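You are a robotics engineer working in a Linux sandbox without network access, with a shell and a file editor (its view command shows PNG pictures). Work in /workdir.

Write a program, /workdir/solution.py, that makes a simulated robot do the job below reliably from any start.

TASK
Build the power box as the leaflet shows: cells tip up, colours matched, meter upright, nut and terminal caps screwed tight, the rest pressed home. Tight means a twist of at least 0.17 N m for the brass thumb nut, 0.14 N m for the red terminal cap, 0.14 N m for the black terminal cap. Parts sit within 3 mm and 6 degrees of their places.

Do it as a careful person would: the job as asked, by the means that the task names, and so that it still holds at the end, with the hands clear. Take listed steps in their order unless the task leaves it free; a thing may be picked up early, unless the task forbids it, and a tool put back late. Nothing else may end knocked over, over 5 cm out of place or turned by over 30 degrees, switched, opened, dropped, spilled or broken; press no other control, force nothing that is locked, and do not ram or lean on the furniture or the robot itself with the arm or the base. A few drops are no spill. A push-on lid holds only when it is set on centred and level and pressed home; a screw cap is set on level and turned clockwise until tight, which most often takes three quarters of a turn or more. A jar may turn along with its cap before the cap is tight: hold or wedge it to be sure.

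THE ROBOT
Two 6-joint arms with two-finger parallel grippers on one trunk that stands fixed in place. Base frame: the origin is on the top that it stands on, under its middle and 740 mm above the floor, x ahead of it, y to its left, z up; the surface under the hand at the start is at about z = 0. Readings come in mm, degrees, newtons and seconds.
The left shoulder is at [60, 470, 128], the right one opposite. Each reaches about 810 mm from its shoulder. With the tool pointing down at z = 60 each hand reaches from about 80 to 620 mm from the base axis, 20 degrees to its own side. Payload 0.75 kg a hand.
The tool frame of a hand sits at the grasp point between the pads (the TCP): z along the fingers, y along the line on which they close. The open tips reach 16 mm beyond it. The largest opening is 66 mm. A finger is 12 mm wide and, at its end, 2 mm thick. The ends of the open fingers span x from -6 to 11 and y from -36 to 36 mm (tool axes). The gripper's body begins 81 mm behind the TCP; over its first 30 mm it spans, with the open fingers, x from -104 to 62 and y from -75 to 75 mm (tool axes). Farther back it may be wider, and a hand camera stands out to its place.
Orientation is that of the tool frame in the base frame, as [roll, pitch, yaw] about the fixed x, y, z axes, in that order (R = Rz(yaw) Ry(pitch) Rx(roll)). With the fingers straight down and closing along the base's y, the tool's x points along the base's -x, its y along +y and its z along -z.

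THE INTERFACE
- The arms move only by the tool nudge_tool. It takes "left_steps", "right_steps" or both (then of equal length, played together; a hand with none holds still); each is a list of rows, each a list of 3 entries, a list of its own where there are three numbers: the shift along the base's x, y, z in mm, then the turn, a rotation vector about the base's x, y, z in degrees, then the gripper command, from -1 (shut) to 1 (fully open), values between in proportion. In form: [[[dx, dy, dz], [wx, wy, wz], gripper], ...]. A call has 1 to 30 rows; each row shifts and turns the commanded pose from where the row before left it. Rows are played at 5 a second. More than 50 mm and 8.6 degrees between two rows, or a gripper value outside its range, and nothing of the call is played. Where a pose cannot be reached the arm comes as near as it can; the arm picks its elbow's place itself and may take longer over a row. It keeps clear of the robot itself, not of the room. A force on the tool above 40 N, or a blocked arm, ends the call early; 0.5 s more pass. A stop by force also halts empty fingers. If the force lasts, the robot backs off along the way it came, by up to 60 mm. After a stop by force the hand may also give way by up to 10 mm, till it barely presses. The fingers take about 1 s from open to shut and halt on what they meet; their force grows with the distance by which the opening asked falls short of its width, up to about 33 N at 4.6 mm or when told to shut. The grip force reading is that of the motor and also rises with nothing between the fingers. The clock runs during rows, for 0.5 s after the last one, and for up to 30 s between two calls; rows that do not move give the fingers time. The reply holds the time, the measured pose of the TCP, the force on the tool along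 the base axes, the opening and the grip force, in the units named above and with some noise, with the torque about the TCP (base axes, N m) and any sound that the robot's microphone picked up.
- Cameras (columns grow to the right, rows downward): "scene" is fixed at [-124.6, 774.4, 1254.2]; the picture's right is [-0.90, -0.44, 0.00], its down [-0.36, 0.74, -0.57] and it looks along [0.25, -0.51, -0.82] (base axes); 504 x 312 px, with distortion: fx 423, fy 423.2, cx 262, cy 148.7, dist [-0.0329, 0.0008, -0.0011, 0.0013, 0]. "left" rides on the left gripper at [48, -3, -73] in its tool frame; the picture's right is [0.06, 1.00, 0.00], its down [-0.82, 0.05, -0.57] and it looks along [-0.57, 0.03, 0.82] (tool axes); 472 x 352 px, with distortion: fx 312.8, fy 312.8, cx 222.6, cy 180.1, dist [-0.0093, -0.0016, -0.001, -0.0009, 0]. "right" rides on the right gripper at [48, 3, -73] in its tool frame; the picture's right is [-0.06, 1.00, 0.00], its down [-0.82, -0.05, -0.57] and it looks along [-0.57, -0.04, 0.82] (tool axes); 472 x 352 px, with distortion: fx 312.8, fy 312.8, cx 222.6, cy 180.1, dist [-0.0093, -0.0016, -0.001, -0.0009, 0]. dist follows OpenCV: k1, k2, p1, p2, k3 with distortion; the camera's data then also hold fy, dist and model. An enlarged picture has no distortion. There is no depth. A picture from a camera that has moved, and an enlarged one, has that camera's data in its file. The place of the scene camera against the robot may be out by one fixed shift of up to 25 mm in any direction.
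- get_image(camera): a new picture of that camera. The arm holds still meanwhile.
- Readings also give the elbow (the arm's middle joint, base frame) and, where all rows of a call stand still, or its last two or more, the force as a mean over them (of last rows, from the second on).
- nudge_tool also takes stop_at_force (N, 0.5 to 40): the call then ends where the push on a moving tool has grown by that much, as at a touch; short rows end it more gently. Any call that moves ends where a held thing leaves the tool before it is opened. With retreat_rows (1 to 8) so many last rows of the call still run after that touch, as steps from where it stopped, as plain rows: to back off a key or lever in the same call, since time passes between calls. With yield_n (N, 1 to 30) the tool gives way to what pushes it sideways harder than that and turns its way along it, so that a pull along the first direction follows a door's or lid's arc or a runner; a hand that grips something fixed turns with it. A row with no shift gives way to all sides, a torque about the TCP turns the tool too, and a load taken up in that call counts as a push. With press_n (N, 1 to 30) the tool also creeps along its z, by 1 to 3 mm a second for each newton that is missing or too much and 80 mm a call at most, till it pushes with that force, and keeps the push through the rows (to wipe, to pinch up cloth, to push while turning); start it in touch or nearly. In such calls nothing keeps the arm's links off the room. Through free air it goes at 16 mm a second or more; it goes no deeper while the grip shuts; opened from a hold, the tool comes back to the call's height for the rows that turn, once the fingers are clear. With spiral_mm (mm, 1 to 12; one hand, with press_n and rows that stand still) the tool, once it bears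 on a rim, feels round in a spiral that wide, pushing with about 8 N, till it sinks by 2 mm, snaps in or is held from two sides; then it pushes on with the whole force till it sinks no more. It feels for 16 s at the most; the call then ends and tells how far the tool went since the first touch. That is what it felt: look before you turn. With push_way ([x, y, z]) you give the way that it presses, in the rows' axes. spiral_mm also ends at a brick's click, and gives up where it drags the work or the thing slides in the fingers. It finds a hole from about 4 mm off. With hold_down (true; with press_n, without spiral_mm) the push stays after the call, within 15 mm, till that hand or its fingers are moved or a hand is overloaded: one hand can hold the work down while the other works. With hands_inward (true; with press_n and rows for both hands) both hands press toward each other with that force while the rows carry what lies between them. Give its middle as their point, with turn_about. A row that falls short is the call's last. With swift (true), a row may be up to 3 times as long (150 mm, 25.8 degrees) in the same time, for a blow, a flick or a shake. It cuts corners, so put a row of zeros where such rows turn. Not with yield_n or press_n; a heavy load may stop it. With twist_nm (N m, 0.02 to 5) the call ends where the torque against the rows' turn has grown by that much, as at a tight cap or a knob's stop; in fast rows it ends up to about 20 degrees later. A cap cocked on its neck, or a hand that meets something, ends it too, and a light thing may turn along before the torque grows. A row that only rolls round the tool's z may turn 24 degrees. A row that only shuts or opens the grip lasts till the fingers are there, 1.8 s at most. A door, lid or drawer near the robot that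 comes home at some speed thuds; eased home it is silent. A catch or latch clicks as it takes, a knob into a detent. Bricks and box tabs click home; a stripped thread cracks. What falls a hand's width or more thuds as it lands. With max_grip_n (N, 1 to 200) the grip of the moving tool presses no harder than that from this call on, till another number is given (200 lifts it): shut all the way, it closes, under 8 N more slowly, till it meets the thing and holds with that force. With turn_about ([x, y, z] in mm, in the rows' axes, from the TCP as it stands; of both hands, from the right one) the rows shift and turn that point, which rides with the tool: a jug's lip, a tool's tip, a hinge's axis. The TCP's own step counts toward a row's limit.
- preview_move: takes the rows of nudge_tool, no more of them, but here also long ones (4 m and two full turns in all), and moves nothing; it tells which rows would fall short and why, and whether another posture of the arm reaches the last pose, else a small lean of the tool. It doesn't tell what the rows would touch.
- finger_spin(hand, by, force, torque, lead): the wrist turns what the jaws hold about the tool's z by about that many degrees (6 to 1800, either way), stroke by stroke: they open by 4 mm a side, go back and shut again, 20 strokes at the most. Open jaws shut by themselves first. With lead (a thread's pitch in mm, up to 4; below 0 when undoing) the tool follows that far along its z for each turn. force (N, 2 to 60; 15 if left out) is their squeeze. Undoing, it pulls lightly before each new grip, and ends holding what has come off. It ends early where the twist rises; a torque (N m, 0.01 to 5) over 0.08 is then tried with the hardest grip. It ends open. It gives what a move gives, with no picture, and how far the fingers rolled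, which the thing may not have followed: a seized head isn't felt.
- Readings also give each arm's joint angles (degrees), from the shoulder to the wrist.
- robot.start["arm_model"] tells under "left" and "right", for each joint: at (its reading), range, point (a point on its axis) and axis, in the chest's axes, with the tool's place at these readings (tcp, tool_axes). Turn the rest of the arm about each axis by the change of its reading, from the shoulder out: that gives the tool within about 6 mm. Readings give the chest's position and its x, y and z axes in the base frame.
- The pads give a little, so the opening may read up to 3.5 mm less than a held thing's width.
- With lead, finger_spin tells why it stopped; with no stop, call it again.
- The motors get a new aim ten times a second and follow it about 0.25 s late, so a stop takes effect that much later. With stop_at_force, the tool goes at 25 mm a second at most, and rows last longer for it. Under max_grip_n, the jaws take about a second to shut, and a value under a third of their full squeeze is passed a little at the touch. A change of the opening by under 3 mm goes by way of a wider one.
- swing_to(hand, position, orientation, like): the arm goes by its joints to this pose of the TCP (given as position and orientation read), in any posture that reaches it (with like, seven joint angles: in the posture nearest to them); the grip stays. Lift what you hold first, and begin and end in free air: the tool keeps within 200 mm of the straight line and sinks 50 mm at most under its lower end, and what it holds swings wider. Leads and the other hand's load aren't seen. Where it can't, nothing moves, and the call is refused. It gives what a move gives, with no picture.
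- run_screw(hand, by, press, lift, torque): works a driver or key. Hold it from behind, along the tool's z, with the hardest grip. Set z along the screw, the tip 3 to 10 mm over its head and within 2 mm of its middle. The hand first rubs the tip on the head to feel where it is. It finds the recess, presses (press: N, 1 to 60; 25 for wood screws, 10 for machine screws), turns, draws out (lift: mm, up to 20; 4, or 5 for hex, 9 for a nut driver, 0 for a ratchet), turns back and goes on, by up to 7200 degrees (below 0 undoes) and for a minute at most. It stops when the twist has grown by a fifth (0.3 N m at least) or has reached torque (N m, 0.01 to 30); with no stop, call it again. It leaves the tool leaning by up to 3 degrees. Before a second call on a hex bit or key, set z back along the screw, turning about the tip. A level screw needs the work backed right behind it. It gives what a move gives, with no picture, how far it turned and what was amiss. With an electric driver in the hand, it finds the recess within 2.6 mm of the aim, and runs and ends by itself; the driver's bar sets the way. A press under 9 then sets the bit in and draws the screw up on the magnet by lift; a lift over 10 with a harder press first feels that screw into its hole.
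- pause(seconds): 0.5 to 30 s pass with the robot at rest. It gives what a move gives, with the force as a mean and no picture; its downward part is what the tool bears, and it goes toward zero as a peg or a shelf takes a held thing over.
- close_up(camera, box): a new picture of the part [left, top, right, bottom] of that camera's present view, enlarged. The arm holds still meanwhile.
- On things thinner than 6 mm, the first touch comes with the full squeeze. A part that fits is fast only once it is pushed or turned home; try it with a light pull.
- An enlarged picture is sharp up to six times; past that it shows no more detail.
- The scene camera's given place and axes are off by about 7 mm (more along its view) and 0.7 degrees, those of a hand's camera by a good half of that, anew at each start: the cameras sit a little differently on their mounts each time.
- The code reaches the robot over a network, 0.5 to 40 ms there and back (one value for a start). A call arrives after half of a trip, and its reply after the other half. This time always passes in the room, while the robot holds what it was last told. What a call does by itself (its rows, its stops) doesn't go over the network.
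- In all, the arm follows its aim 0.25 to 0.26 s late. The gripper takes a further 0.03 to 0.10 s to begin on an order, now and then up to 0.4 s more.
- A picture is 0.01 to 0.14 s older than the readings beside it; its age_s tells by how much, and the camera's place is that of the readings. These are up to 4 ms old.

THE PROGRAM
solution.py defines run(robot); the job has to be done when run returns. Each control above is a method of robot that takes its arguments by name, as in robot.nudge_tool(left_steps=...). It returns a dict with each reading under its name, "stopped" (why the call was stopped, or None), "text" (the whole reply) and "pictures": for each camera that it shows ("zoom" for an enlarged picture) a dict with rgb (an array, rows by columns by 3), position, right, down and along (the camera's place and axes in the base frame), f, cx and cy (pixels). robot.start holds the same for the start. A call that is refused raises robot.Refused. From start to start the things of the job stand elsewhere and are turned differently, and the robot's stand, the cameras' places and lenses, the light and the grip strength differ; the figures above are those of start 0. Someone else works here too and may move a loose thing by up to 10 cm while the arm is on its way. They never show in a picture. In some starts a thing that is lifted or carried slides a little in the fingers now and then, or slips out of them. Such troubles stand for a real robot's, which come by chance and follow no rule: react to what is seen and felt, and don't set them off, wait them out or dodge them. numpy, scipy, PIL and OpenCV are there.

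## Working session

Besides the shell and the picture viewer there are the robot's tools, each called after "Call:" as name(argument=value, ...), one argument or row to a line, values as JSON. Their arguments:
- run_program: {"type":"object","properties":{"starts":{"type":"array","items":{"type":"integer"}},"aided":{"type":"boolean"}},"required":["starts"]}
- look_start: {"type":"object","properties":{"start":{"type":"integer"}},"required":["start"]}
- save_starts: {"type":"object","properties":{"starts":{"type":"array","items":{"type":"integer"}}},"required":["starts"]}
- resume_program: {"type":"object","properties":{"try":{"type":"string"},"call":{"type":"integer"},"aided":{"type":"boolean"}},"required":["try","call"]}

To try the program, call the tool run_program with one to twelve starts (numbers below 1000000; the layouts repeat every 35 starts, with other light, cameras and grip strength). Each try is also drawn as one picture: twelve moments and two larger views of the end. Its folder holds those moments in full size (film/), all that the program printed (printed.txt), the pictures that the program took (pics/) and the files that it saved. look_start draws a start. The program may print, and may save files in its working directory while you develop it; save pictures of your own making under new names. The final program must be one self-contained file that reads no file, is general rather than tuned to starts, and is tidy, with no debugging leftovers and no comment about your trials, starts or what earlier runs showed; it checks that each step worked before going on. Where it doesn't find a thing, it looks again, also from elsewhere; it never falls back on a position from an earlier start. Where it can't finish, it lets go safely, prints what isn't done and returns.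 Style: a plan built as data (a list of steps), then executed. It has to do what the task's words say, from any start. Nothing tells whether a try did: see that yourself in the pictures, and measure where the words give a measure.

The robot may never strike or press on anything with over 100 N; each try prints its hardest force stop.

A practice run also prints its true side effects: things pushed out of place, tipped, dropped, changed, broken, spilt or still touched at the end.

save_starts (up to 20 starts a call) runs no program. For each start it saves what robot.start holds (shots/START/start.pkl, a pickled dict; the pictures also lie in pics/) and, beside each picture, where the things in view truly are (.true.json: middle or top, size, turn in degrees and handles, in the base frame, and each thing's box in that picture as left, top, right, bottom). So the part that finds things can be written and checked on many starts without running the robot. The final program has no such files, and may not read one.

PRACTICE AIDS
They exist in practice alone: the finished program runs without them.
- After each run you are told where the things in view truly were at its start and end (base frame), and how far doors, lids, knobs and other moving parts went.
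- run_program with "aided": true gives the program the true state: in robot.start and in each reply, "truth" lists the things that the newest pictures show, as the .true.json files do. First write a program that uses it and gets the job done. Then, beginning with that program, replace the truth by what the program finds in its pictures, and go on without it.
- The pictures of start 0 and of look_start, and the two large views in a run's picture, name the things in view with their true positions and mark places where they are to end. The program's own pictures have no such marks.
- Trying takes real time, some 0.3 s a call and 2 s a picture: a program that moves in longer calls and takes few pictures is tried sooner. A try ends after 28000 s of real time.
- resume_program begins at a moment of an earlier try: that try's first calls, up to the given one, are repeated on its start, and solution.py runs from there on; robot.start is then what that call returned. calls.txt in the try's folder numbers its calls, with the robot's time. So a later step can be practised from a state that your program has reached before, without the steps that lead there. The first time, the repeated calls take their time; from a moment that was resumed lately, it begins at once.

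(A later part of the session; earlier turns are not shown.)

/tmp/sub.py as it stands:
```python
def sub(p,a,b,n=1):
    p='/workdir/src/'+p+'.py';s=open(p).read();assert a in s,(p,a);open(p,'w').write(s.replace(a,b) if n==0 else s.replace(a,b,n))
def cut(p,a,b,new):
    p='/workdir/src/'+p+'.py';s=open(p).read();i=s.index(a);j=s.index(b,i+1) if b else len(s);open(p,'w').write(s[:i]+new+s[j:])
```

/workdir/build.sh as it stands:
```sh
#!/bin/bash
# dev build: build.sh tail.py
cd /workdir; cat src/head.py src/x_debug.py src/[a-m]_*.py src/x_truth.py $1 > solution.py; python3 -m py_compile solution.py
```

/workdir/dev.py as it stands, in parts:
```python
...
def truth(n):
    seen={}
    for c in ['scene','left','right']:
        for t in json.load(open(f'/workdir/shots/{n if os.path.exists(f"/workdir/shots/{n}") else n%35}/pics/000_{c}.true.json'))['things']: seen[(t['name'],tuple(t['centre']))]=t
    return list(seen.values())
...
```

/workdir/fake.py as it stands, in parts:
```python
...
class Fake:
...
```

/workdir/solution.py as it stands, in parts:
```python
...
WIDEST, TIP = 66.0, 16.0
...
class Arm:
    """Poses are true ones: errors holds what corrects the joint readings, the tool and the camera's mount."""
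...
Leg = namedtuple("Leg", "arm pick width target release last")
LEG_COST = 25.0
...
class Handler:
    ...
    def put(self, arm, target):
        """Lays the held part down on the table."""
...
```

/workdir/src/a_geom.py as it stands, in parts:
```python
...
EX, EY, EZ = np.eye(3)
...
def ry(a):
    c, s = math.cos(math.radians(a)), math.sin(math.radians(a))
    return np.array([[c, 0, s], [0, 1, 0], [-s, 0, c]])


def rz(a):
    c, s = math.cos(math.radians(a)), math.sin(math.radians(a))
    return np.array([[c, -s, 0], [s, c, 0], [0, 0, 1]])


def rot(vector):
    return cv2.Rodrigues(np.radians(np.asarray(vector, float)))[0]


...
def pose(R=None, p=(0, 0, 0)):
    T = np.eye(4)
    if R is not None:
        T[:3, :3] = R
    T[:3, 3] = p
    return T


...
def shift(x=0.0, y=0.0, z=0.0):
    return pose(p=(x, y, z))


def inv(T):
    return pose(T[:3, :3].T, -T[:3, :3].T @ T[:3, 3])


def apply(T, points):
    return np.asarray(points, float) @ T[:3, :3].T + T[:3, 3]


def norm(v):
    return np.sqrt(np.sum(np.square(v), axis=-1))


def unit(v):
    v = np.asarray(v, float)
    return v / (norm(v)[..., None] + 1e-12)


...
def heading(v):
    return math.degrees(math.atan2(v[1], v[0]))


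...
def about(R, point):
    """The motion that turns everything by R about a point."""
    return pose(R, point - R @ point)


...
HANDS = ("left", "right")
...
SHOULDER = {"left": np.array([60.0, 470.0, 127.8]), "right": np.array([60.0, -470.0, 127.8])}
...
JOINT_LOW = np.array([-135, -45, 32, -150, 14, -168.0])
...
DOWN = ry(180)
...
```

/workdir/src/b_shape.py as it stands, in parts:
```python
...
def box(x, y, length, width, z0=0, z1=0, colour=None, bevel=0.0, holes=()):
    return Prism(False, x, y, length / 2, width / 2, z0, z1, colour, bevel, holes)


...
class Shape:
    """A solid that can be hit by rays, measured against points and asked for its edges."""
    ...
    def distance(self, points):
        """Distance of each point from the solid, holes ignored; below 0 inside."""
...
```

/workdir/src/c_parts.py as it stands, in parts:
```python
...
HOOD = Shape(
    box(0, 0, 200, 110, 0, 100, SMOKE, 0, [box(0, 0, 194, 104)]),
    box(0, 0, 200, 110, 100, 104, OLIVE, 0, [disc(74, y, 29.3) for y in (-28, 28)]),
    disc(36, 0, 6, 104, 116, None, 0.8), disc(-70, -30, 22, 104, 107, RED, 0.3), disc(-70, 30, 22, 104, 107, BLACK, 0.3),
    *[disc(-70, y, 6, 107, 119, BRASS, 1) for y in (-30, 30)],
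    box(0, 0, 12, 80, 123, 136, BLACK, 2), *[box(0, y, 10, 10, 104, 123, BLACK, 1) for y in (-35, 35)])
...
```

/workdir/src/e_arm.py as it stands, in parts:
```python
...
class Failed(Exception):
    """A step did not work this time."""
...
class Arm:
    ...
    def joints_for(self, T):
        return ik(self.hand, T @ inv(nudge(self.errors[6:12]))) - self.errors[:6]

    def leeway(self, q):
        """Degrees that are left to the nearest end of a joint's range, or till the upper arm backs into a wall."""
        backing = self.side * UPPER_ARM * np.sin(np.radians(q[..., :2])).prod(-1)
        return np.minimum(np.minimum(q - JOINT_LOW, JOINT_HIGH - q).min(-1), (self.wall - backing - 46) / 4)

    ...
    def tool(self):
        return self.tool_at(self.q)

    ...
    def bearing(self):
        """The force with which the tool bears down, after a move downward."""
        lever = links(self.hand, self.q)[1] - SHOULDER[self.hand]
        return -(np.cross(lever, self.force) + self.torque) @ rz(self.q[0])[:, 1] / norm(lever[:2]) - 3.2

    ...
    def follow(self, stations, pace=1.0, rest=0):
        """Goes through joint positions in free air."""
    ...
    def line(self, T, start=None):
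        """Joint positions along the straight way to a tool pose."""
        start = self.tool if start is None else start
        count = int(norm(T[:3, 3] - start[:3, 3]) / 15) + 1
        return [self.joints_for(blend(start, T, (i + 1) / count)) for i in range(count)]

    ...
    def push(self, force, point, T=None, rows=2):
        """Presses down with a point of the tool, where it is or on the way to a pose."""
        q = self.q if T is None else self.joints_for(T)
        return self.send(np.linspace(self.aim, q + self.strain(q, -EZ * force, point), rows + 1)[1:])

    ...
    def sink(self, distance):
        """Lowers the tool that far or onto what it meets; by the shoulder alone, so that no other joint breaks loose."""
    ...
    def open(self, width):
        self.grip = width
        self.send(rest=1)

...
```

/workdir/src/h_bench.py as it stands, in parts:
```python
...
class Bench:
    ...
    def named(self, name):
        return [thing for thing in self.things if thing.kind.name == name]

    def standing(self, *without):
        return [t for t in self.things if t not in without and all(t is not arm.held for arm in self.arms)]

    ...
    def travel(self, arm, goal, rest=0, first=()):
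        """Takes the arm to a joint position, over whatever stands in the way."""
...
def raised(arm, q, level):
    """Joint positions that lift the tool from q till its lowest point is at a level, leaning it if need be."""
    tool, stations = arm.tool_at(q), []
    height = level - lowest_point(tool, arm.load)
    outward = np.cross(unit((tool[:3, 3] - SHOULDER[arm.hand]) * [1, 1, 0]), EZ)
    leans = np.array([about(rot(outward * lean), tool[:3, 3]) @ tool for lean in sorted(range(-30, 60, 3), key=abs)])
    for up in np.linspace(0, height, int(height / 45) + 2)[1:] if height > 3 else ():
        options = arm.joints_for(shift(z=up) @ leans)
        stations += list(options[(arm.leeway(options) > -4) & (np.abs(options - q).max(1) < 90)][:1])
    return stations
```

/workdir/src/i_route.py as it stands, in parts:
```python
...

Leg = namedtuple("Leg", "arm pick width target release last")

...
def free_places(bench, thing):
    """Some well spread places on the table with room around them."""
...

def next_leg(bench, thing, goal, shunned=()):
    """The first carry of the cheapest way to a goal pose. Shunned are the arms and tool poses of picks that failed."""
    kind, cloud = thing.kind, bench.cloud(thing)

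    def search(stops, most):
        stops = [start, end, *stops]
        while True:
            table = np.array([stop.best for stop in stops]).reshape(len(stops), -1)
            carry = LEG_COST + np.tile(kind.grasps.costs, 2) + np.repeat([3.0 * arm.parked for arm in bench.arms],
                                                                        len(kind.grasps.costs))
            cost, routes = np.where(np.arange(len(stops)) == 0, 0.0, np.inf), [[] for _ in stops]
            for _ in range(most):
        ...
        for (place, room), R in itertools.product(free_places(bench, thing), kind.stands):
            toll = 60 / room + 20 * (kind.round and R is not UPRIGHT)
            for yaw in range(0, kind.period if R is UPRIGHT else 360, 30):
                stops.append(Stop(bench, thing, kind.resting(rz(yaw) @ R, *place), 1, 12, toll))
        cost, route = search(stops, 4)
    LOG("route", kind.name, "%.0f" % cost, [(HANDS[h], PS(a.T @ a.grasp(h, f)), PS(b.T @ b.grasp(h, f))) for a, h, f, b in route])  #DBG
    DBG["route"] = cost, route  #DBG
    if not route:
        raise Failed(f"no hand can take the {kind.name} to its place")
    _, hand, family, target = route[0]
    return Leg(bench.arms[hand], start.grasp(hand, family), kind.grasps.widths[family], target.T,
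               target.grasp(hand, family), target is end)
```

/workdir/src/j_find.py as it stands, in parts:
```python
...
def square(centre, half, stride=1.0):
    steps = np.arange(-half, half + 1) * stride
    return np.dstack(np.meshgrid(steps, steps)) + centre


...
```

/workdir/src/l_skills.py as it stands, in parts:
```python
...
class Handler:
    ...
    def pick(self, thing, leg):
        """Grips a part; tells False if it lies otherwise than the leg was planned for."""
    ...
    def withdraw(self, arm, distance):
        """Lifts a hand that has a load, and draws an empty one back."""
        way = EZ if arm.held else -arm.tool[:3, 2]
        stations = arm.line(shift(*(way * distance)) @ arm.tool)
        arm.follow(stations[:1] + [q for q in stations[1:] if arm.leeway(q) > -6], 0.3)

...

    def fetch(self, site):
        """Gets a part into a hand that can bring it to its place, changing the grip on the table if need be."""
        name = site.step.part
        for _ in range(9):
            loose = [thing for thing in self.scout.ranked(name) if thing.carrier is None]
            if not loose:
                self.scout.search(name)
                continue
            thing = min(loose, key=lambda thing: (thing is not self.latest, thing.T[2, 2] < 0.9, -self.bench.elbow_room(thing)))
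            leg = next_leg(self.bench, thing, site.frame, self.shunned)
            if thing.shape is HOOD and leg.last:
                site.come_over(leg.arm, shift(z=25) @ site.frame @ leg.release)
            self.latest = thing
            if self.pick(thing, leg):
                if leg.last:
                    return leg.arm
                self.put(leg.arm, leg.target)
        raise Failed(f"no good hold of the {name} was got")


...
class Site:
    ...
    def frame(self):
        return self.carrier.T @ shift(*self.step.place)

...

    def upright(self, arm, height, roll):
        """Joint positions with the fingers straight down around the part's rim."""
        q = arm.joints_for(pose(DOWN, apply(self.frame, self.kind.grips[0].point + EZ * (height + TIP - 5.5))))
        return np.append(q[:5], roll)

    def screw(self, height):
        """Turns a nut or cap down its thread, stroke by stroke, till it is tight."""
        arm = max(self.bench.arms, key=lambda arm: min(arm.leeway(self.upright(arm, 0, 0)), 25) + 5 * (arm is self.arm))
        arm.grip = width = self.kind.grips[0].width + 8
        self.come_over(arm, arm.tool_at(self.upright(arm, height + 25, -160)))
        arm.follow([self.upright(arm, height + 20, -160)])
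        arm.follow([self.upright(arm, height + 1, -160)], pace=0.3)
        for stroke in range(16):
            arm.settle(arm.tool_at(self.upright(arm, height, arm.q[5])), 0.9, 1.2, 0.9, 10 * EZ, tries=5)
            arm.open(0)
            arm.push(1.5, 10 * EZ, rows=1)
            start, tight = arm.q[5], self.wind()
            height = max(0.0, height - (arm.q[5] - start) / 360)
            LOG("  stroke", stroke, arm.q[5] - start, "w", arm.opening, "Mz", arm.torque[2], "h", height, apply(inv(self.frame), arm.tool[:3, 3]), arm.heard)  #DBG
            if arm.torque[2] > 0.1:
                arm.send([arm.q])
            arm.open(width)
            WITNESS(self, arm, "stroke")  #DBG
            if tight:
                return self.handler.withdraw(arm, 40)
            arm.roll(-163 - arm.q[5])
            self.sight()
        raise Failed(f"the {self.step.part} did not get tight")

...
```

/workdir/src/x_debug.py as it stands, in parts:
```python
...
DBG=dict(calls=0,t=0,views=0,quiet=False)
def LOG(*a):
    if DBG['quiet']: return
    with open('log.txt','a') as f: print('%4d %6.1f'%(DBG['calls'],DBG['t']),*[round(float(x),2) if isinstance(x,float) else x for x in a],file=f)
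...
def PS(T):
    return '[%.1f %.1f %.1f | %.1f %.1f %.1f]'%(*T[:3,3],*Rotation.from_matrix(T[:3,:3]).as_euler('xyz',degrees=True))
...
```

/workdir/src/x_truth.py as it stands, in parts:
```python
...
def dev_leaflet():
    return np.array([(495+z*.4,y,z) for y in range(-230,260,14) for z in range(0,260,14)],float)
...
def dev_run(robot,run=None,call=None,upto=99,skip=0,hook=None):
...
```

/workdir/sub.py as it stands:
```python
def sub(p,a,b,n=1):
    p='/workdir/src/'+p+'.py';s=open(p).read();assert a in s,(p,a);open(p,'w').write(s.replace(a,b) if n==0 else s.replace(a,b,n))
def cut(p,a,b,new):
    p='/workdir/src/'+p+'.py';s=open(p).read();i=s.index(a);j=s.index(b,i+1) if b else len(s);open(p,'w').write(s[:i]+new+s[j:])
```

View /tmp/a.png

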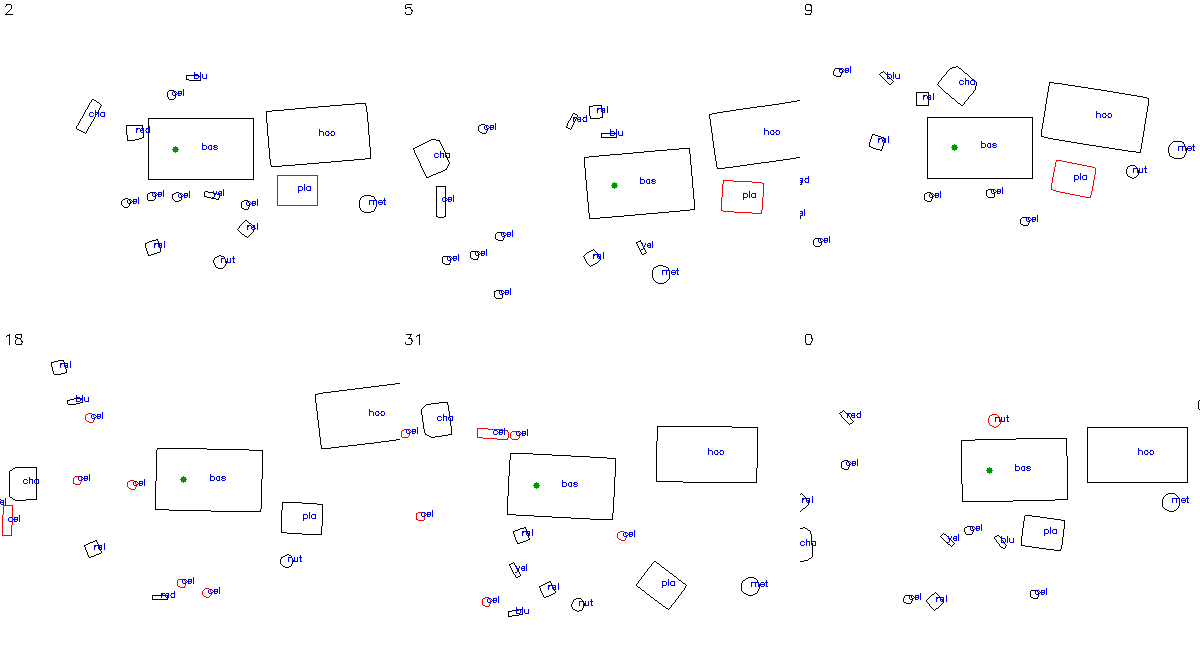

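```bash
cd /workdir && cat > /tmp/ed5.py <<'EOF'
from sub import *
sub('i_route','Leg = namedtuple("Leg", "arm pick width target release last")','Leg = namedtuple("Leg", "cost arm pick width target release last", defaults=[None] * 6)')
sub('i_route','''def next_leg(bench, thing, goal, shunned=()):
    """The first carry of the cheapest way to a goal pose. Shunned are the arms and tool poses of picks that failed."""
    kind, cloud = thing.kind, bench.cloud(thing)
''','''def places_aside(bench, thing, crowded):
    """A few poses to which a thing could be moved to make room around a crowded one, the best first."""
    block = Shape(box(0, 0, *2 * thing.shape.high[:2], 0, thing.shape.high[2]))

    def room(T, points):
        return block.distance(apply(inv(T), points * [1, 1, 0] + thing.middle * EZ))

    others = np.vstack([bench.cloud(thing), bench.doubtful[room(thing.T, bench.doubtful) > 35]])
    others, freed = others[room(thing.T, others) < 240], apply(crowded.T, crowded.shape.cloud)
    choices = []
    for way, turn in itertools.product(square(0, 8, 18).reshape(-1, 2), (0, -15, 15)):
        T = shift(*way) @ about(rz(turn), thing.middle) @ thing.T
        T[2, 3] -= apply(T, thing.shape.corners)[:, 2].min()
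        free, gained = min(room(T, others).min(), 25), min(room(T, freed).min(), 70)
        if free > 8 and gained > room(thing.T, freed).min() + 12:
            choices.append((gained + free - norm(way) / 10 - abs(turn) / 10, T))
    return [T for _, T in sorted(choices, key=lambda choice: -choice[0])[:40:5]]


def next_leg(bench, thing, goal, shunned=(), without=()):
    """The first carry of the cheapest way to a goal pose. Shunned are the arms and tool poses of picks that failed."""
    kind, cloud = thing.kind, bench.cloud(thing, *without)
''')
sub('i_route','''        raise Failed(f"no hand can take the {kind.name} to its place")''','''        return Leg(np.inf)''')
sub('i_route','return Leg(bench.arms[hand]','return Leg(cost, bench.arms[hand]')
sub('l_skills','''    def fetch(self, site):''','''    def make_room(self, thing, goal, cost):
        """Moves a neighbour aside that hinders the taking of a part; tells whether it did."""
        bench = self.bench
        near = {other: other.shape.distance(apply(inv(other.T), [thing.middle]))[0] for other in bench.standing(thing)
                if other.kind.grips and not other.carrier}
        for other in sorted((other for other in near if near[other] < 130), key=near.get)[:3]:
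            if next_leg(bench, thing, goal, self.shunned, [other]).cost + 2 * LEG_COST < cost:
                for place in places_aside(bench, other, thing):
                    leg = next_leg(bench, other, place, self.shunned)
                    if leg.last:
                        if self.pick(other, leg):
                            self.put(leg.arm, place)
                        return True
        return False

    def fetch(self, site):''')
sub('l_skills','''            if thing.shape is HOOD and leg.last:''','''            if leg.cost > 3.5 * LEG_COST and self.make_room(thing, site.frame, leg.cost):
                continue
            if leg.arm is None:
                raise Failed(f"no hand can take the {name} to its place")
            if thing.shape is HOOD and leg.last:''')
cut('l_skills','    def upright(self','    def screw(','''    def upright(self, arm, height, roll):
        """Joint positions with the fingers around the part's rim, as straight down as the arm's reach allows."""
        point = apply(self.frame, self.kind.grips[0].point + EZ * height)
        tools = [pose(rot(arm.outward(point) * lean) @ DOWN, point) @ shift(z=5.5 - TIP) for lean in np.arange(0, 8, 0.25)]
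        q = arm.joints_for(np.array(tools))
        return np.append(q[np.argmax(np.minimum(q[:, 2], JOINT_LOW[2])), :5], roll)

''')
sub('l_skills','min(arm.leeway(self.upright(arm, 0, 0)), 25) + 5 * (arm is self.arm))','10 * (arm is self.arm) - max(norm(self.frame[:3, 3] - SHOULDER[arm.hand]), 480))')
sub('e_arm','''    def leeway(self, q):''','''    def outward(self, point):
        """The axis about which the tool leans away from the shoulder."""
        return np.cross(unit((point - SHOULDER[self.hand]) * [1, 1, 0]), EZ)

    def leeway(self, q):''')
sub('h_bench','''    outward = np.cross(unit((tool[:3, 3] - SHOULDER[arm.hand]) * [1, 1, 0]), EZ)
''','''    outward = arm.outward(tool[:3, 3])
''')
EOF
./py /tmp/ed5.py; cat > /tmp/t.py <<'EOF'
exec(open('/workdir/dev.py').read())
from fake import Fake
for s in (2,5,9):
    rb=Fake(globals(),s);arms=[Arm(rb,h,[]) for h in HANDS];arms[0].wall=250;arms[1].wall=120;B=Bench(arms);B.things=[t for t in map(thing_from_truth,truth(s)) if t and t.kind.name!='cell'];B.clutter=dev_leaflet()
    p,h,b=[B.named(n)[0] for n in('plate','hood','base')];t0=time.time();P=places_aside(B,h,p);print(s,time.time()-t0,PS(h.T),[PS(T) for T in P[:2]],next_leg(B,h,P[0]).cost);h.T=P[0];print(next_leg(B,p,b.T@shift(-51,0,85)).cost)
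EOF
./py /tmp/t.py
cat > /tmp/tail.py <<'EOF'
def tips(B):
    arm=B.arms[0];place=max(free_places(B.bench,B.bench.named('cell')[0]),key=lambda p:min(p[1],150)-abs(p[0][1]-200)*.3)[0];p=np.array([*place,0.])
    for lean in (0,-30,30):
        arm.grip=0;T=pose(rz(heading(p-SHOULDER['left']))@DOWN@ry(lean),p)@shift(z=-TIP)
        if B.bench.room(B.bench.cloud(),T,0)<8 or arm.leeway(arm.joints_for(T))<2: continue
        B.bench.travel(arm,arm.joints_for(shift(z=35)@T),1);arm.follow(arm.line(shift(z=14)@T),pace=.3);arm.sink(arm.tool[2,3]-T[2,3]+3);arm.push(3,TIP*EZ)
        LOG('TIPS',lean,arm.tool[2,0],apply(arm.tool,TIP*EZ),arm.bearing());B.handler.withdraw(arm,40)
def run(robot):
    import os;s=int(os.getcwd().split('start')[-1])
    if s in (13,4,8,10): DBG['witness']=True;dev_run(robot,skip=14,hook=tips)
    elif s in (2,5,9,1): dev_run(robot,skip=8,upto=15)
    else: dev_run(robot,upto=8)
EOF
./build.sh /tmp/tail.py
```

```text
2 0.2395627498626709 [370.0 -237.0 0.0 | 0.0 0.0 -85.0] ['[424.0 -327.0 0.0 | 0.0 0.0 -85.0]', '[424.0 -255.0 0.0 | 0.0 0.0 -85.0]'] 27.826677203178406
42.18750977516174
5 0.22003412246704102 [371.0 -326.0 0.0 | 0.0 0.0 -82.0] ['[425.0 -326.0 0.0 | 0.0 0.0 -82.0]', '[407.0 -362.0 0.0 | 0.0 0.0 -97.0]'] 27.52229940891266
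30.534088492393494
9 0.2393651008605957 [405.0 -190.0 0.0 | 0.0 0.0 -99.0] ['[441.0 -334.0 0.0 | 0.0 0.0 -99.0]', '[459.0 -334.0 0.0 | 0.0 0.0 -114.0]'] 28.81864023208618
46.015509605407715
```

```bash
cd /workdir && sed -i 's/elif s in (2,5,9,1)/elif s in (1,14,20,32)/' /tmp/tail.py && ./build.sh /tmp/tail.py && timeout 100 ./py fake.py 1 2>&1 | tail -3
```

```text
  File "<string>", line 899, in look
  File "<string>", line 755, in listen
KeyError: 'text'
```

Call:
run_program(
  starts=[13,4,8,10,1,14,20,32,2,5,18,26],
  aided=true,
)

```text
start 13: the program ran to its end; ended at 844 s after 886 calls; force stops 0; side effects: none; picture: runs/025_start13/film.png
truly, at the start (base frame, mm): power box base middle [404.0, -24.0, 53.0], turned -104.0 degrees; battery cell middle [352.0, 306.0, 38.0], turned -57.0 degrees; battery cell middle [45.0, 193.0, 33.0], turned -126.0 degrees; battery cell middle [245.0, 136.0, 33.0], turned 143.0 degrees; battery cell middle [107.0, 93.0, 33.0], turned 111.0 degrees; battery cell middle [299.0, 399.0, 33.0], turned -110.0 degrees; battery cell middle [250.0, 15.0, 33.0], turned 100.0 degrees; contact plate middle [258.0, -163.0, 14.0], turned -94.0 degrees; brass thumb nut middle [249.0, -283.0, 8.0], turned -98.0 degrees; red fuse middle [344.0, 197.0, 10.0], turned 21.0 degrees; blue fuse middle [489.0, 334.0, 17.0], turned 125.0 degrees; relay middle [146.0, 20.0, 18.0], turned -123.0 degrees; relay middle [126.0, -67.0, 18.0], turned 74.0 degrees; finned charger middle [227.0, 391.0, 8.0], turned -8.0 degrees; power box hood middle [410.0, -272.0, 68.0], turned -86.0 degrees; volt meter middle [163.0, -238.0, 13.0], turned -165.0 degrees
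truly, at the end (base frame, mm): power box base middle [405.0, -24.0, 53.0], turned -105.0 degrees; battery cell middle [352.0, 306.0, 38.0], turned -57.0 degrees; battery cell middle [45.0, 193.0, 33.0], turned -126.0 degrees; battery cell middle [245.0, 136.0, 33.0], turned 143.0 degrees; battery cell middle [107.0, 93.0, 33.0], turned 111.0 degrees; battery cell middle [299.0, 399.0, 33.0], turned -110.0 degrees; battery cell middle [250.0, 15.0, 33.0], turned 100.0 degrees; contact plate middle [258.0, -163.0, 14.0], turned -94.0 degrees; brass thumb nut middle [249.0, -283.0, 8.0], turned -98.0 degrees; blue fuse middle [489.0, 334.0, 17.0], turned 125.0 degrees; yellow fuse middle [325.0, 289.0, 24.0], turned -110.0 degrees; relay middle [145.0, 19.0, 18.0], turned -124.0 degrees; relay middle [126.0, -67.0, 18.0], turned 74.0 degrees; finned charger middle [227.0, 391.0, 8.0], turned -8.0 degrees; power box hood middle [405.0, -24.0, 80.0], turned -104.0 degrees; volt meter middle [414.0, -103.0, 115.0], turned -105.0 degrees

start 4: the program ran to its end; ended at 875 s after 954 calls; force stops 0; side effects: none; picture: runs/025_start4/film.png
truly, at the start (base frame, mm): power box base middle [343.0, -24.0, 53.0], turned -89.0 degrees; battery cell middle [276.0, 370.0, 33.0], turned 124.0 degrees; battery cell middle [386.0, 395.0, 33.0], turned -101.0 degrees; battery cell middle [296.0, 294.0, 38.0], turned 34.0 degrees; battery cell middle [332.0, 117.0, 9.0], turned 0.0 degrees; battery cell middle [160.0, 335.0, 33.0], turned -90.0 degrees; battery cell middle [382.0, 290.0, 38.0], turned 9.0 degrees; contact plate middle [263.0, -231.0, 14.0], turned -99.0 degrees; brass thumb nut middle [167.0, -322.0, 8.0], turned 157.0 degrees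; red fuse middle [433.0, 209.0, 22.0], turned -123.0 degrees; blue fuse middle [481.0, 232.0, 17.0], turned -175.0 degrees; yellow fuse middle [206.0, 13.0, 17.0], turned -9.0 degrees; relay middle [164.0, 32.0, 18.0], turned 128.0 degrees; relay middle [453.0, 107.0, 18.0], turned 72.0 degrees; finned charger middle [453.0, 27.0, 8.0], turned 161.0 degrees; power box hood middle [495.0, -410.0, 68.0], turned -54.0 degrees
truly, at the end (base frame, mm): power box base middle [343.0, -23.0, 53.0], turned -89.0 degrees; battery cell middle [276.0, 370.0, 33.0], turned 124.0 degrees; battery cell middle [386.0, 395.0, 33.0], turned -101.0 degrees; battery cell middle [296.0, 294.0, 38.0], turned 34.0 degrees; battery cell middle [332.0, 117.0, 9.0], turned 0.0 degrees; battery cell middle [160.0, 335.0, 33.0], turned -90.0 degrees; battery cell middle [382.0, 290.0, 38.0], turned 9.0 degrees; contact plate middle [263.0, -231.0, 14.0], turned -99.0 degrees; brass thumb nut middle [167.0, -322.0, 8.0], turned 157.0 degrees; red fuse middle [433.0, 209.0, 22.0], turned -123.0 degrees; blue fuse middle [481.0, 232.0, 17.0], turned -175.0 degrees; yellow fuse middle [225.0, 11.0, 5.0], turned -9.0 degrees; relay middle [164.0, 32.0, 18.0], turned 128.0 degrees; relay middle [453.0, 107.0, 18.0], turned 72.0 degrees; finned charger middle [453.0, 27.0, 8.0], turned 161.0 degrees; power box hood middle [343.0, -23.0, 80.0], turned -89.0 degrees

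start 8: the program ran to its end; ended at 364 s after 407 calls; force stops 0; side effects: pb pole red is still touched; picture: runs/025_start8/film.png
truly, at the start (base frame, mm): power box base middle [345.0, 42.0, 53.0], turned -90.0 degrees; battery cell middle [288.0, 461.0, 33.0], turned 145.0 degrees; battery cell middle [212.0, 207.0, 9.0], turned 91.0 degrees; battery cell middle [341.0, 356.0, 38.0], turned 180.0 degrees; battery cell middle [357.0, 455.0, 33.0], turned 132.0 degrees; battery cell middle [244.0, 43.0, 33.0], turned -76.0 degrees; battery cell middle [539.0, 312.0, 33.0], turned -125.0 degrees; contact plate middle [240.0, -176.0, 14.0], turned -97.0 degrees; brass thumb nut middle [145.0, 45.0, 8.0], turned -94.0 degrees; red fuse middle [202.0, 285.0, 17.0], turned -60.0 degrees; blue fuse middle [395.0, 409.0, 17.0], turned -108.0 degrees; yellow fuse middle [520.0, 440.0, 17.0], turned -84.0 degrees; relay middle [451.0, 58.0, 18.0], turned -71.0 degrees; relay middle [136.0, 184.0, 18.0], turned -30.0 degrees; finned charger middle [477.0, 362.0, 11.0], turned -180.0 degrees; power box hood middle [410.0, -187.0, 68.0], turned -91.0 degrees
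truly, at the end (base frame, mm): power box base middle [345.0, 44.0, 53.0], turned -91.0 degrees; battery cell middle [288.0, 461.0, 33.0], turned 145.0 degrees; battery cell middle [212.0, 207.0, 9.0], turned 91.0 degrees; battery cell middle [341.0, 356.0, 38.0], turned 180.0 degrees; battery cell middle [357.0, 455.0, 33.0], turned 132.0 degrees; battery cell middle [244.0, 43.0, 33.0], turned -76.0 degrees; battery cell middle [539.0, 312.0, 33.0], turned -125.0 degrees; contact plate middle [240.0, -176.0, 14.0], turned -97.0 degrees; brass thumb nut middle [145.0, 45.0, 8.0], turned -94.0 degrees; red fuse middle [202.0, 285.0, 17.0], turned -60.0 degrees; blue fuse middle [395.0, 409.0, 17.0], turned -108.0 degrees; yellow fuse middle [520.0, 440.0, 17.0], turned -84.0 degrees; relay middle [451.0, 58.0, 18.0], turned -71.0 degrees; relay middle [136.0, 184.0, 18.0], turned -30.0 degrees; finned charger middle [477.0, 362.0, 11.0], turned -180.0 degrees; power box hood middle [355.0, 43.0, 84.0], turned -91.0 degrees
gave up red cap there is no place to lay the red cap down

start 10: the program ran to its end; ended at 298 s after 330 calls; force stops 7, the hardest at 40 N; side effects: pb knob is still touched; picture: runs/025_start10/film.png
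truly, at the start (base frame, mm): power box base middle [239.0, -71.0, 53.0], turned -179.0 degrees; battery cell middle [551.0, 274.0, 33.0], turned -63.0 degrees; battery cell middle [116.0, 200.0, 33.0], turned 36.0 degrees; battery cell middle [314.0, 110.0, 33.0], turned 134.0 degrees; battery cell middle [488.0, 150.0, 33.0], turned 85.0 degrees; battery cell middle [207.0, 327.0, 33.0], turned 25.0 degrees; battery cell middle [383.0, 160.0, 38.0], turned 179.0 degrees; contact plate middle [250.0, -193.0, 14.0], turned -90.0 degrees; brass thumb nut middle [356.0, -184.0, 8.0], turned -156.0 degrees; red fuse middle [314.0, 45.0, 17.0], turned 109.0 degrees; blue fuse middle [92.0, 96.0, 17.0], turned -42.0 degrees; yellow fuse middle [301.0, 381.0, 17.0], turned 165.0 degrees; relay middle [432.0, -69.0, 18.0], turned 97.0 degrees; relay middle [358.0, 108.0, 18.0], turned -66.0 degrees; finned charger middle [178.0, 121.0, 8.0], turned -87.0 degrees; power box hood middle [472.0, -346.0, 68.0], turned -117.0 degrees
truly, at the end (base frame, mm): power box base middle [241.0, -72.0, 53.0], turned -178.0 degrees; battery cell middle [551.0, 274.0, 33.0], turned -63.0 degrees; battery cell middle [116.0, 200.0, 33.0], turned 36.0 degrees; battery cell middle [314.0, 110.0, 33.0], turned 134.0 degrees; battery cell middle [488.0, 150.0, 33.0], turned 85.0 degrees; battery cell middle [207.0, 327.0, 33.0], turned 25.0 degrees; battery cell middle [383.0, 160.0, 38.0], turned 179.0 degrees; contact plate middle [250.0, -193.0, 14.0], turned -90.0 degrees; red fuse middle [314.0, 45.0, 17.0], turned 109.0 degrees; blue fuse middle [92.0, 96.0, 17.0], turned -42.0 degrees; yellow fuse middle [301.0, 381.0, 17.0], turned 165.0 degrees; relay middle [432.0, -69.0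, 18.0], turned 97.0 degrees; relay middle [358.0, 108.0, 18.0], turned -66.0 degrees; finned charger middle [178.0, 121.0, 8.0], turned -87.0 degrees; power box hood middle [291.0, -72.0, 88.0], turned -176.0 degrees; volt meter middle [187.0, -315.0, 13.0], turned -53.0 degrees
gave up knob there is no place to lay the knob down

start 1: the program ran to its end; ended at 647 s after 710 calls; force stops 0; side effects: none; picture: runs/025_start1/film.png
truly, at the start (base frame, mm): power box base middle [352.0, 8.0, 53.0], turned -94.0 degrees; battery cell middle [474.0, 313.0, 33.0], turned -118.0 degrees; battery cell middle [137.0, 320.0, 33.0], turned 171.0 degrees; battery cell middle [591.0, 337.0, 33.0], turned -126.0 degrees; battery cell middle [247.0, 49.0, 33.0], turned -28.0 degrees; battery cell middle [451.0, -1.0, 33.0], turned -97.0 degrees; battery cell middle [153.0, 104.0, 33.0], turned -67.0 degrees; contact plate middle [212.0, -157.0, 14.0], turned -85.0 degrees; brass thumb nut middle [241.0, -70.0, 8.0], turned 137.0 degrees; red fuse middle [342.0, 391.0, 5.0], turned -109.0 degrees; blue fuse middle [199.0, 195.0, 17.0], turned -51.0 degrees; relay middle [456.0, -116.0, 18.0], turned -165.0 degrees; relay middle [198.0, 93.0, 18.0], turned -33.0 degrees; finned charger middle [159.0, -28.0, 8.0], turned -32.0 degrees; power box hood middle [511.0, -340.0, 68.0], turned -96.0 degrees; volt meter middle [100.0, -266.0, 13.0], turned 14.0 degrees
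truly, at the end (base frame, mm): power box base middle [352.0, 8.0, 53.0], turned -94.0 degrees; battery cell middle [474.0, 313.0, 33.0], turned -118.0 degrees; battery cell middle [137.0, 320.0, 33.0], turned 171.0 degrees; battery cell middle [591.0, 337.0, 33.0], turned -126.0 degrees; battery cell middle [247.0, 49.0, 33.0], turned -28.0 degrees; battery cell middle [451.0, -1.0, 33.0], turned -97.0 degrees; battery cell middle [153.0, 104.0, 33.0], turned -67.0 degrees; contact plate middle [212.0, -157.0, 14.0], turned -85.0 degrees; brass thumb nut middle [241.0, -70.0, 8.0], turned 137.0 degrees; red fuse middle [324.0, 4.0, 38.0], turned -94.0 degrees; blue fuse middle [324.0, -17.0, 38.0], turned -93.0 degrees; yellow fuse middle [319.0, -38.0, 43.0], turned 86.0 degrees; finned charger middle [347.0, -72.0, 49.0], turned -93.0 degrees; power box hood middle [352.0, 8.0, 80.0], turned -94.0 degrees; volt meter middle [100.0, -266.0, 13.0], turned 14.0 degrees; charging outlet middle [42.0, -144.0, 13.0], turned -17.0 degrees

start 14: the program ran to its end; ended at 593 s after 557 calls; force stops 1, the hardest at 40 N; side effects: none; picture: runs/025_start14/film.png
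truly, at the start (base frame, mm): power box base middle [347.0, -127.0, 53.0], turned -178.0 degrees; battery cell middle [288.0, -1.0, 33.0], turned -111.0 degrees; battery cell middle [506.0, 237.0, 33.0], turned 38.0 degrees; battery cell middle [419.0, 45.0, 33.0], turned -165.0 degrees; battery cell middle [301.0, 196.0, 38.0], turned -95.0 degrees; battery cell middle [145.0, 188.0, 33.0], turned 53.0 degrees; battery cell middle [126.0, 258.0, 33.0], turned -82.0 degrees; contact plate middle [216.0, -249.0, 14.0], turned -89.0 degrees; brass thumb nut middle [93.0, -123.0, 8.0], turned 116.0 degrees; red fuse middle [211.0, 102.0, 22.0], turned 171.0 degrees; blue fuse middle [149.0, 363.0, 17.0], turned -106.0 degrees; yellow fuse middle [80.0, 17.0, 17.0], turned -107.0 degrees; relay middle [163.0, 30.0, 18.0], turned 8.0 degrees; relay middle [314.0, 346.0, 18.0], turned -156.0 degrees; finned charger middle [70.0, 189.0, 8.0], turned -39.0 degrees; power box hood middle [385.0, -310.0, 68.0], turned -90.0 degrees
truly, at the end (base frame, mm): power box base middle [347.0, -127.0, 53.0], turned -178.0 degrees; battery cell middle [288.0, -1.0, 33.0], turned -111.0 degrees; battery cell middle [506.0, 237.0, 33.0], turned 38.0 degrees; battery cell middle [419.0, 45.0, 33.0], turned -165.0 degrees; battery cell middle [301.0, 196.0, 38.0], turned -95.0 degrees; battery cell middle [145.0, 188.0, 33.0], turned 53.0 degrees; battery cell middle [126.0, 258.0, 33.0], turned -82.0 degrees; contact plate middle [216.0, -249.0, 14.0], turned -89.0 degrees; brass thumb nut middle [93.0, -123.0, 8.0], turned 116.0 degrees; red fuse middle [340.0, -99.0, 38.0], turned 1.0 degrees; blue fuse middle [319.0, -100.0, 38.0], turned 2.0 degrees; yellow fuse middle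 [298.0, -101.0, 38.0], turned 4.0 degrees; relay middle [304.0, -154.0, 40.0], turned 93.0 degrees; finned charger middle [106.0, 107.0, 8.0], turned 31.0 degrees; power box hood middle [347.0, -127.0, 80.0], turned -178.0 degrees; volt meter middle [257.0, -448.0, 13.0], turned 180.0 degrees
gave up charger no free way for the right arm

start 20: the program ran to its end; ended at 1289 s after 1321 calls; force stops 0; side effects: none; picture: runs/025_start20/film.png
truly, at the start (base frame, mm): power box base middle [266.0, 21.0, 53.0], turned -38.0 degrees; battery cell middle [386.0, 368.0, 9.0], turned -178.0 degrees; battery cell middle [289.0, 366.0, 9.0], turned -165.0 degrees; battery cell middle [371.0, 408.0, 9.0], turned 122.0 degrees; battery cell middle [450.0, 182.0, 33.0], turned 78.0 degrees; battery cell middle [450.0, 132.0, 33.0], turned -28.0 degrees; contact plate middle [337.0, -226.0, 14.0], turned -63.0 degrees; brass thumb nut middle [457.0, -111.0, 8.0], turned -26.0 degrees; red fuse middle [404.0, 210.0, 22.0], turned 155.0 degrees; blue fuse middle [193.0, 371.0, 17.0], turned 127.0 degrees; relay middle [480.0, 261.0, 13.0], turned 124.0 degrees; relay middle [121.0, 249.0, 18.0], turned -113.0 degrees; finned charger middle [345.0, 222.0, 33.0], turned -137.0 degrees; power box hood middle [503.0, -302.0, 68.0], turned 1.0 degrees; charging outlet middle [223.0, -201.0, 13.0], turned -18.0 degrees; switch knob middle [307.0, -121.0, 9.0], turned 23.0 degrees
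truly, at the end (base frame, mm): power box base middle [264.0, 20.0, 53.0], turned -38.0 degrees; battery cell middle [386.0, 368.0, 9.0], turned -178.0 degrees; battery cell middle [289.0, 366.0, 9.0], turned -165.0 degrees; battery cell middle [371.0, 408.0, 9.0], turned 122.0 degrees; battery cell middle [450.0, 182.0, 33.0], turned 78.0 degrees; battery cell middle [194.0, 299.0, 33.0], turned 159.0 degrees; battery cell middle [450.0, 132.0, 33.0], turned -28.0 degrees; contact plate middle [337.0, -226.0, 14.0], turned -63.0 degrees; brass thumb nut middle [457.0, -111.0, 8.0], turned -26.0 degrees; red fuse middle [253.0, -5.0, 38.0], turned 143.0 degrees; relay middle [480.0, 261.0, 13.0], turned 124.0 degrees; relay middle [289.0, 34.0, 40.0], turned -38.0 degrees; finned charger middle [344.0, 221.0, 33.0], turned -137.0 degrees; power box hood middle [264.0, 20.0, 80.0], turned -38.0 degrees; charging outlet middle [223.0, -201.0, 13.0], turned -18.0 degrees; switch knob middle [307.0, -121.0, 9.0], turned 23.0 degrees
gave up relay no relay was found
gave up charger no charger was found

start 32: the program ran to its end; ended at 507 s after 538 calls; force stops 0; side effects: none; picture: runs/025_start32/film.png
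truly, at the start (base frame, mm): power box base middle [345.0, 40.0, 53.0], turned -90.0 degrees; battery cell middle [192.0, 62.0, 33.0], turned 11.0 degrees; battery cell middle [130.0, 183.0, 33.0], turned -148.0 degrees; battery cell middle [434.0, 284.0, 38.0], turned -10.0 degrees; battery cell middle [370.0, 244.0, 38.0], turned 64.0 degrees; battery cell middle [309.0, 447.0, 33.0], turned -131.0 degrees; contact plate middle [238.0, -164.0, 14.0], turned -121.0 degrees; brass thumb nut middle [282.0, -247.0, 8.0], turned -8.0 degrees; red fuse middle [528.0, 419.0, 17.0], turned -10.0 degrees; blue fuse middle [249.0, 54.0, 17.0], turned 159.0 degrees; yellow fuse middle [87.0, 349.0, 17.0], turned 173.0 degrees; relay middle [496.0, 354.0, 18.0], turned 128.0 degrees; relay middle [218.0, 143.0, 18.0], turned -64.0 degrees; finned charger middle [463.0, 157.0, 8.0], turned -141.0 degrees; power box hood middle [401.0, -235.0, 68.0], turned -85.0 degrees; volt meter middle [77.0, -74.0, 13.0], turned -109.0 degrees
truly, at the end (base frame, mm): power box base middle [345.0, 40.0, 53.0], turned -90.0 degrees; battery cell middle [192.0, 62.0, 33.0], turned 11.0 degrees; battery cell middle [130.0, 183.0, 33.0], turned -148.0 degrees; battery cell middle [434.0, 284.0, 38.0], turned -10.0 degrees; battery cell middle [370.0, 244.0, 38.0], turned 64.0 degrees; battery cell middle [309.0, 447.0, 33.0], turned -131.0 degrees; contact plate middle [238.0, -164.0, 14.0], turned -121.0 degrees; brass thumb nut middle [282.0, -247.0, 8.0], turned -8.0 degrees; red fuse middle [318.0, 34.0, 38.0], turned -90.0 degrees; blue fuse middle [318.0, 13.0, 38.0], turned 89.0 degrees; relay middle [371.0, -5.0, 41.0], turned 1.0 degrees; finned charger middle [345.0, -41.0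, 49.0], turned 90.0 degrees; power box hood middle [345.0, 40.0, 80.0], turned -90.0 degrees; volt meter middle [77.0, -74.0, 13.0], turned -109.0 degrees; charging outlet middle [170.0, -364.0, 13.0], turned -65.0 degrees; switch knob middle [340.0, -415.0, 9.0], turned 86.0 degrees

start 2: the program ran to its end; ended at 480 s after 501 calls; force stops 0; side effects: none; picture: runs/025_start2/film.png
truly, at the start (base frame, mm): power box base middle [342.0, -2.0, 53.0], turned -90.0 degrees; battery cell middle [234.0, 148.0, 33.0], turned 113.0 degrees; battery cell middle [450.0, 57.0, 33.0], turned -102.0 degrees; battery cell middle [230.0, -91.0, 33.0], turned 64.0 degrees; battery cell middle [246.0, 46.0, 33.0], turned 166.0 degrees; battery cell middle [247.0, 97.0, 33.0], turned 65.0 degrees; contact plate middle [260.0, -195.0, 14.0], turned -90.0 degrees; brass thumb nut middle [116.0, -40.0, 8.0], turned 170.0 degrees; red fuse middle [375.0, 129.0, 5.0], turned 95.0 degrees; blue fuse middle [484.0, 13.0, 17.0], turned -4.0 degrees; yellow fuse middle [249.0, -24.0, 17.0], turned -13.0 degrees; relay middle [182.0, -93.0, 18.0], turned -40.0 degrees; relay middle [145.0, 94.0, 18.0], turned -165.0 degrees; finned charger middle [407.0, 223.0, 33.0], turned -120.0 degrees; power box hood middle [370.0, -237.0, 68.0], turned -85.0 degrees; volt meter middle [232.0, -336.0, 13.0], turned 4.0 degrees
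truly, at the end (base frame, mm): power box base middle [338.0, 4.0, 53.0], turned -88.0 degrees; battery cell middle [311.0, 28.0, 52.0], turned 8.0 degrees; battery cell middle [310.0, 55.0, 52.0], turned -85.0 degrees; battery cell middle [365.0, 30.0, 52.0], turned 25.0 degrees; battery cell middle [364.0, 56.0, 52.0], turned -30.0 degrees; battery cell middle [363.0, 82.0, 52.0], turned 174.0 degrees; battery cell middle [309.0, 81.0, 53.0], turned -3.0 degrees; contact plate middle [336.0, 55.0, 89.0], turned -88.0 degrees; brass thumb nut middle [337.0, 55.0, 100.0], turned 140.0 degrees; red fuse middle [375.0, 129.0, 5.0], turned 95.0 degrees; blue fuse middle [484.0, 13.0, 17.0], turned -4.0 degrees; yellow fuse middle [249.0, -24.0, 17.0], turned -13.0 degrees; relay middle [182.0, -93.0, 18.0], turned -40.0 degrees; relay middle [145.0, 94.0, 18.0], turned -165.0 degrees; finned charger middle [407.0, 223.0, 33.0], turned -120.0 degrees; power box hood middle [425.0, -235.0, 68.0], turned -86.0 degrees

start 5: the program ran to its end; ended at 548 s after 547 calls; force stops 0; side effects: none; picture: runs/025_start5/film.png
truly, at the start (base frame, mm): power box base middle [273.0, -79.0, 53.0], turned -85.0 degrees; battery cell middle [119.0, 307.0, 33.0], turned 34.0 degrees; battery cell middle [238.0, 318.0, 9.0], turned 179.0 degrees; battery cell middle [51.0, 203.0, 33.0], turned 30.0 degrees; battery cell middle [382.0, 234.0, 38.0], turned 72.0 degrees; battery cell middle [167.0, 200.0, 33.0], turned -73.0 degrees; battery cell middle [129.0, 251.0, 33.0], turned -65.0 degrees; contact plate middle [246.0, -285.0, 14.0], turned -93.0 degrees; red fuse middle [397.0, 56.0, 17.0], turned 64.0 degrees; blue fuse middle [369.0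, -18.0, 17.0], turned -1.0 degrees; yellow fuse middle [145.0, -83.0, 17.0], turned -63.0 degrees; relay middle [124.0, 16.0, 18.0], turned 122.0 degrees; relay middle [416.0, 8.0, 18.0], turned -174.0 degrees; finned charger middle [325.0, 334.0, 8.0], turned 115.0 degrees; power box hood middle [371.0, -326.0, 68.0], turned -82.0 degrees; volt meter middle [91.0, -122.0, 13.0], turned 11.0 degrees
truly, at the end (base frame, mm): power box base middle [272.0, -76.0, 53.0], turned -85.0 degrees; battery cell middle [238.0, -2.0, 53.0], turned 8.0 degrees; battery cell middle [243.0, -53.0, 52.0], turned 129.0 degrees; battery cell middle [294.0, -23.0, 52.0], turned -171.0 degrees; battery cell middle [297.0, -48.0, 52.0], turned 36.0 degrees; battery cell middle [241.0, -28.0, 52.0], turned -36.0 degrees; battery cell middle [293.0, 3.0, 52.0], turned 81.0 degrees; contact plate middle [268.0, -24.0, 89.0], turned -85.0 degrees; brass thumb nut middle [268.0, -25.0, 100.0], turned -133.0 degrees; red fuse middle [397.0, 56.0, 17.0], turned 64.0 degrees; blue fuse middle [369.0, -18.0, 17.0], turned -1.0 degrees; yellow fuse middle [145.0, -83.0, 17.0], turned -63.0 degrees; relay middle [124.0, 16.0, 18.0], turned 122.0 degrees; relay middle [416.0, 8.0, 18.0], turned -174.0 degrees; finned charger middle [325.0, 334.0, 8.0], turned 115.0 degrees; power box hood middle [410.0, -324.0, 68.0], turned -96.0 degrees

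start 18: the program ran to its end; ended at 648 s after 606 calls; force stops 3, the hardest at 51 N; side effects: none; picture: runs/025_start18/film.png
truly, at the start (base frame, mm): power box base middle [340.0, -18.0, 53.0], turned -91.0 degrees; battery cell middle [114.0, -14.0, 33.0], turned 152.0 degrees; battery cell middle [257.0, 385.0, 9.0], turned -2.0 degrees; battery cell middle [464.0, 220.0, 33.0], turned 98.0 degrees; battery cell middle [339.0, 245.0, 38.0], turned -104.0 degrees; battery cell middle [133.0, 37.0, 33.0], turned -92.0 degrees; battery cell middle [330.0, 136.0, 33.0], turned 19.0 degrees; contact plate middle [263.0, -204.0, 14.0], turned -93.0 degrees; brass thumb nut middle [178.0, -174.0, 8.0], turned 124.0 degrees; red fuse middle [105.0, 80.0, 17.0], turned 1.0 degrees; blue fuse middle [497.0, 250.0, 17.0], turned -170.0 degrees; yellow fuse middle [292.0, 412.0, 17.0], turned 54.0 degrees; relay middle [565.0, 282.0, 18.0], turned 103.0 degrees; relay middle [202.0, 214.0, 18.0], turned -68.0 degrees; finned charger middle [333.0, 355.0, 8.0], turned -90.0 degrees; power box hood middle [469.0, -336.0, 68.0], turned 97.0 degrees
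truly, at the end (base frame, mm): power box base middle [339.0, -19.0, 53.0], turned -91.0 degrees; battery cell middle [367.0, 32.0, 52.0], turned -128.0 degrees; battery cell middle [257.0, 385.0, 9.0], turned -2.0 degrees; battery cell middle [367.0, 6.0, 52.0], turned -156.0 degrees; battery cell middle [313.0, 59.0, 53.0], turned 175.0 degrees; battery cell middle [314.0, 33.0, 52.0], turned 26.0 degrees; contact plate middle [340.0, 32.0, 89.0], turned -90.0 degrees; brass thumb nut middle [340.0, 32.0, 100.0], turned 47.0 degrees; red fuse middle [105.0, 80.0, 17.0], turned 1.0 degrees; blue fuse middle [497.0, 250.0, 17.0], turned -170.0 degrees; yellow fuse middle [366.0, 429.0, 17.0], turned 54.0 degrees; relay middle [565.0, 282.0, 18.0], turned 103.0 degrees; relay middle [202.0, 214.0, 18.0], turned -68.0 degrees; finned charger middle [333.0, 355.0, 8.0], turned -90.0 degrees; power box hood middle [469.0, -336.0, 68.0], turned 97.0 degrees; volt meter middle [345.0, -339.0, 13.0], turned -133.0 degrees
gave up cell the left arm was stopped: stopped in row 4 (left hand): the force on the tool passed its limit at 47 N (the readings are from after the stop); the commanded pose is now the measured one

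start 26: the program ran to its end; ended at 1028 s after 990 calls; force stops 0; side effects: none; picture: runs/025_start26/film.png
truly, at the start (base frame, mm): power box base middle [342.0, -34.0, 53.0], turned -158.0 degrees; battery cell middle [553.0, 268.0, 33.0], turned -56.0 degrees; battery cell middle [130.0, 365.0, 33.0], turned -2.0 degrees; battery cell middle [473.0, 273.0, 9.0], turned -90.0 degrees; battery cell middle [383.0, 103.0, 33.0], turned 118.0 degrees; battery cell middle [104.0, -53.0, 33.0], turned 141.0 degrees; battery cell middle [180.0, 21.0, 33.0], turned -33.0 degrees; contact plate middle [284.0, -251.0, 14.0], turned -114.0 degrees; brass thumb nut middle [204.0, -193.0, 8.0], turned 17.0 degrees; red fuse middle [146.0, 114.0, 17.0], turned 52.0 degrees; blue fuse middle [134.0, 257.0, 17.0], turned 174.0 degrees; yellow fuse middle [129.0, 65.0, 17.0], turned -63.0 degrees; relay middle [322.0, 389.0, 18.0], turned 172.0 degrees; relay middle [485.0, 151.0, 13.0], turned -75.0 degrees; finned charger middle [211.0, 209.0, 8.0], turned 145.0 degrees; power box hood middle [423.0, -263.0, 68.0], turned -85.0 degrees
truly, at the end (base frame, mm): power box base middle [341.0, -44.0, 53.0], turned -161.0 degrees; battery cell middle [422.0, -45.0, 52.0], turned -120.0 degrees; battery cell middle [405.0, 6.0, 53.0], turned 125.0 degrees; battery cell middle [374.0, -61.0, 52.0], turned 53.0 degrees; battery cell middle [286.0, -63.0, 37.0], turned 98.0 degrees; battery cell middle [398.0, -53.0, 52.0], turned 128.0 degrees; battery cell middle [381.0, -2.0, 52.0], turned -32.0 degrees; contact plate middle [389.0, -28.0, 89.0], turned -161.0 degrees; brass thumb nut middle [389.0, -27.0, 100.0], turned -20.0 degrees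; red fuse middle [146.0, 114.0, 17.0], turned 52.0 degrees; blue fuse middle [134.0, 257.0, 17.0], turned 174.0 degrees; yellow fuse middle [129.0, 65.0, 17.0], turned -63.0 degrees; relay middle [322.0, 389.0, 18.0], turned 172.0 degrees; relay middle [485.0, 151.0, 13.0], turned -75.0 degrees; finned charger middle [207.0, 208.0, 8.0], turned 148.0 degrees; power box hood middle [423.0, -263.0, 68.0], turned -85.0 degrees
gave up cell no cell was found
```

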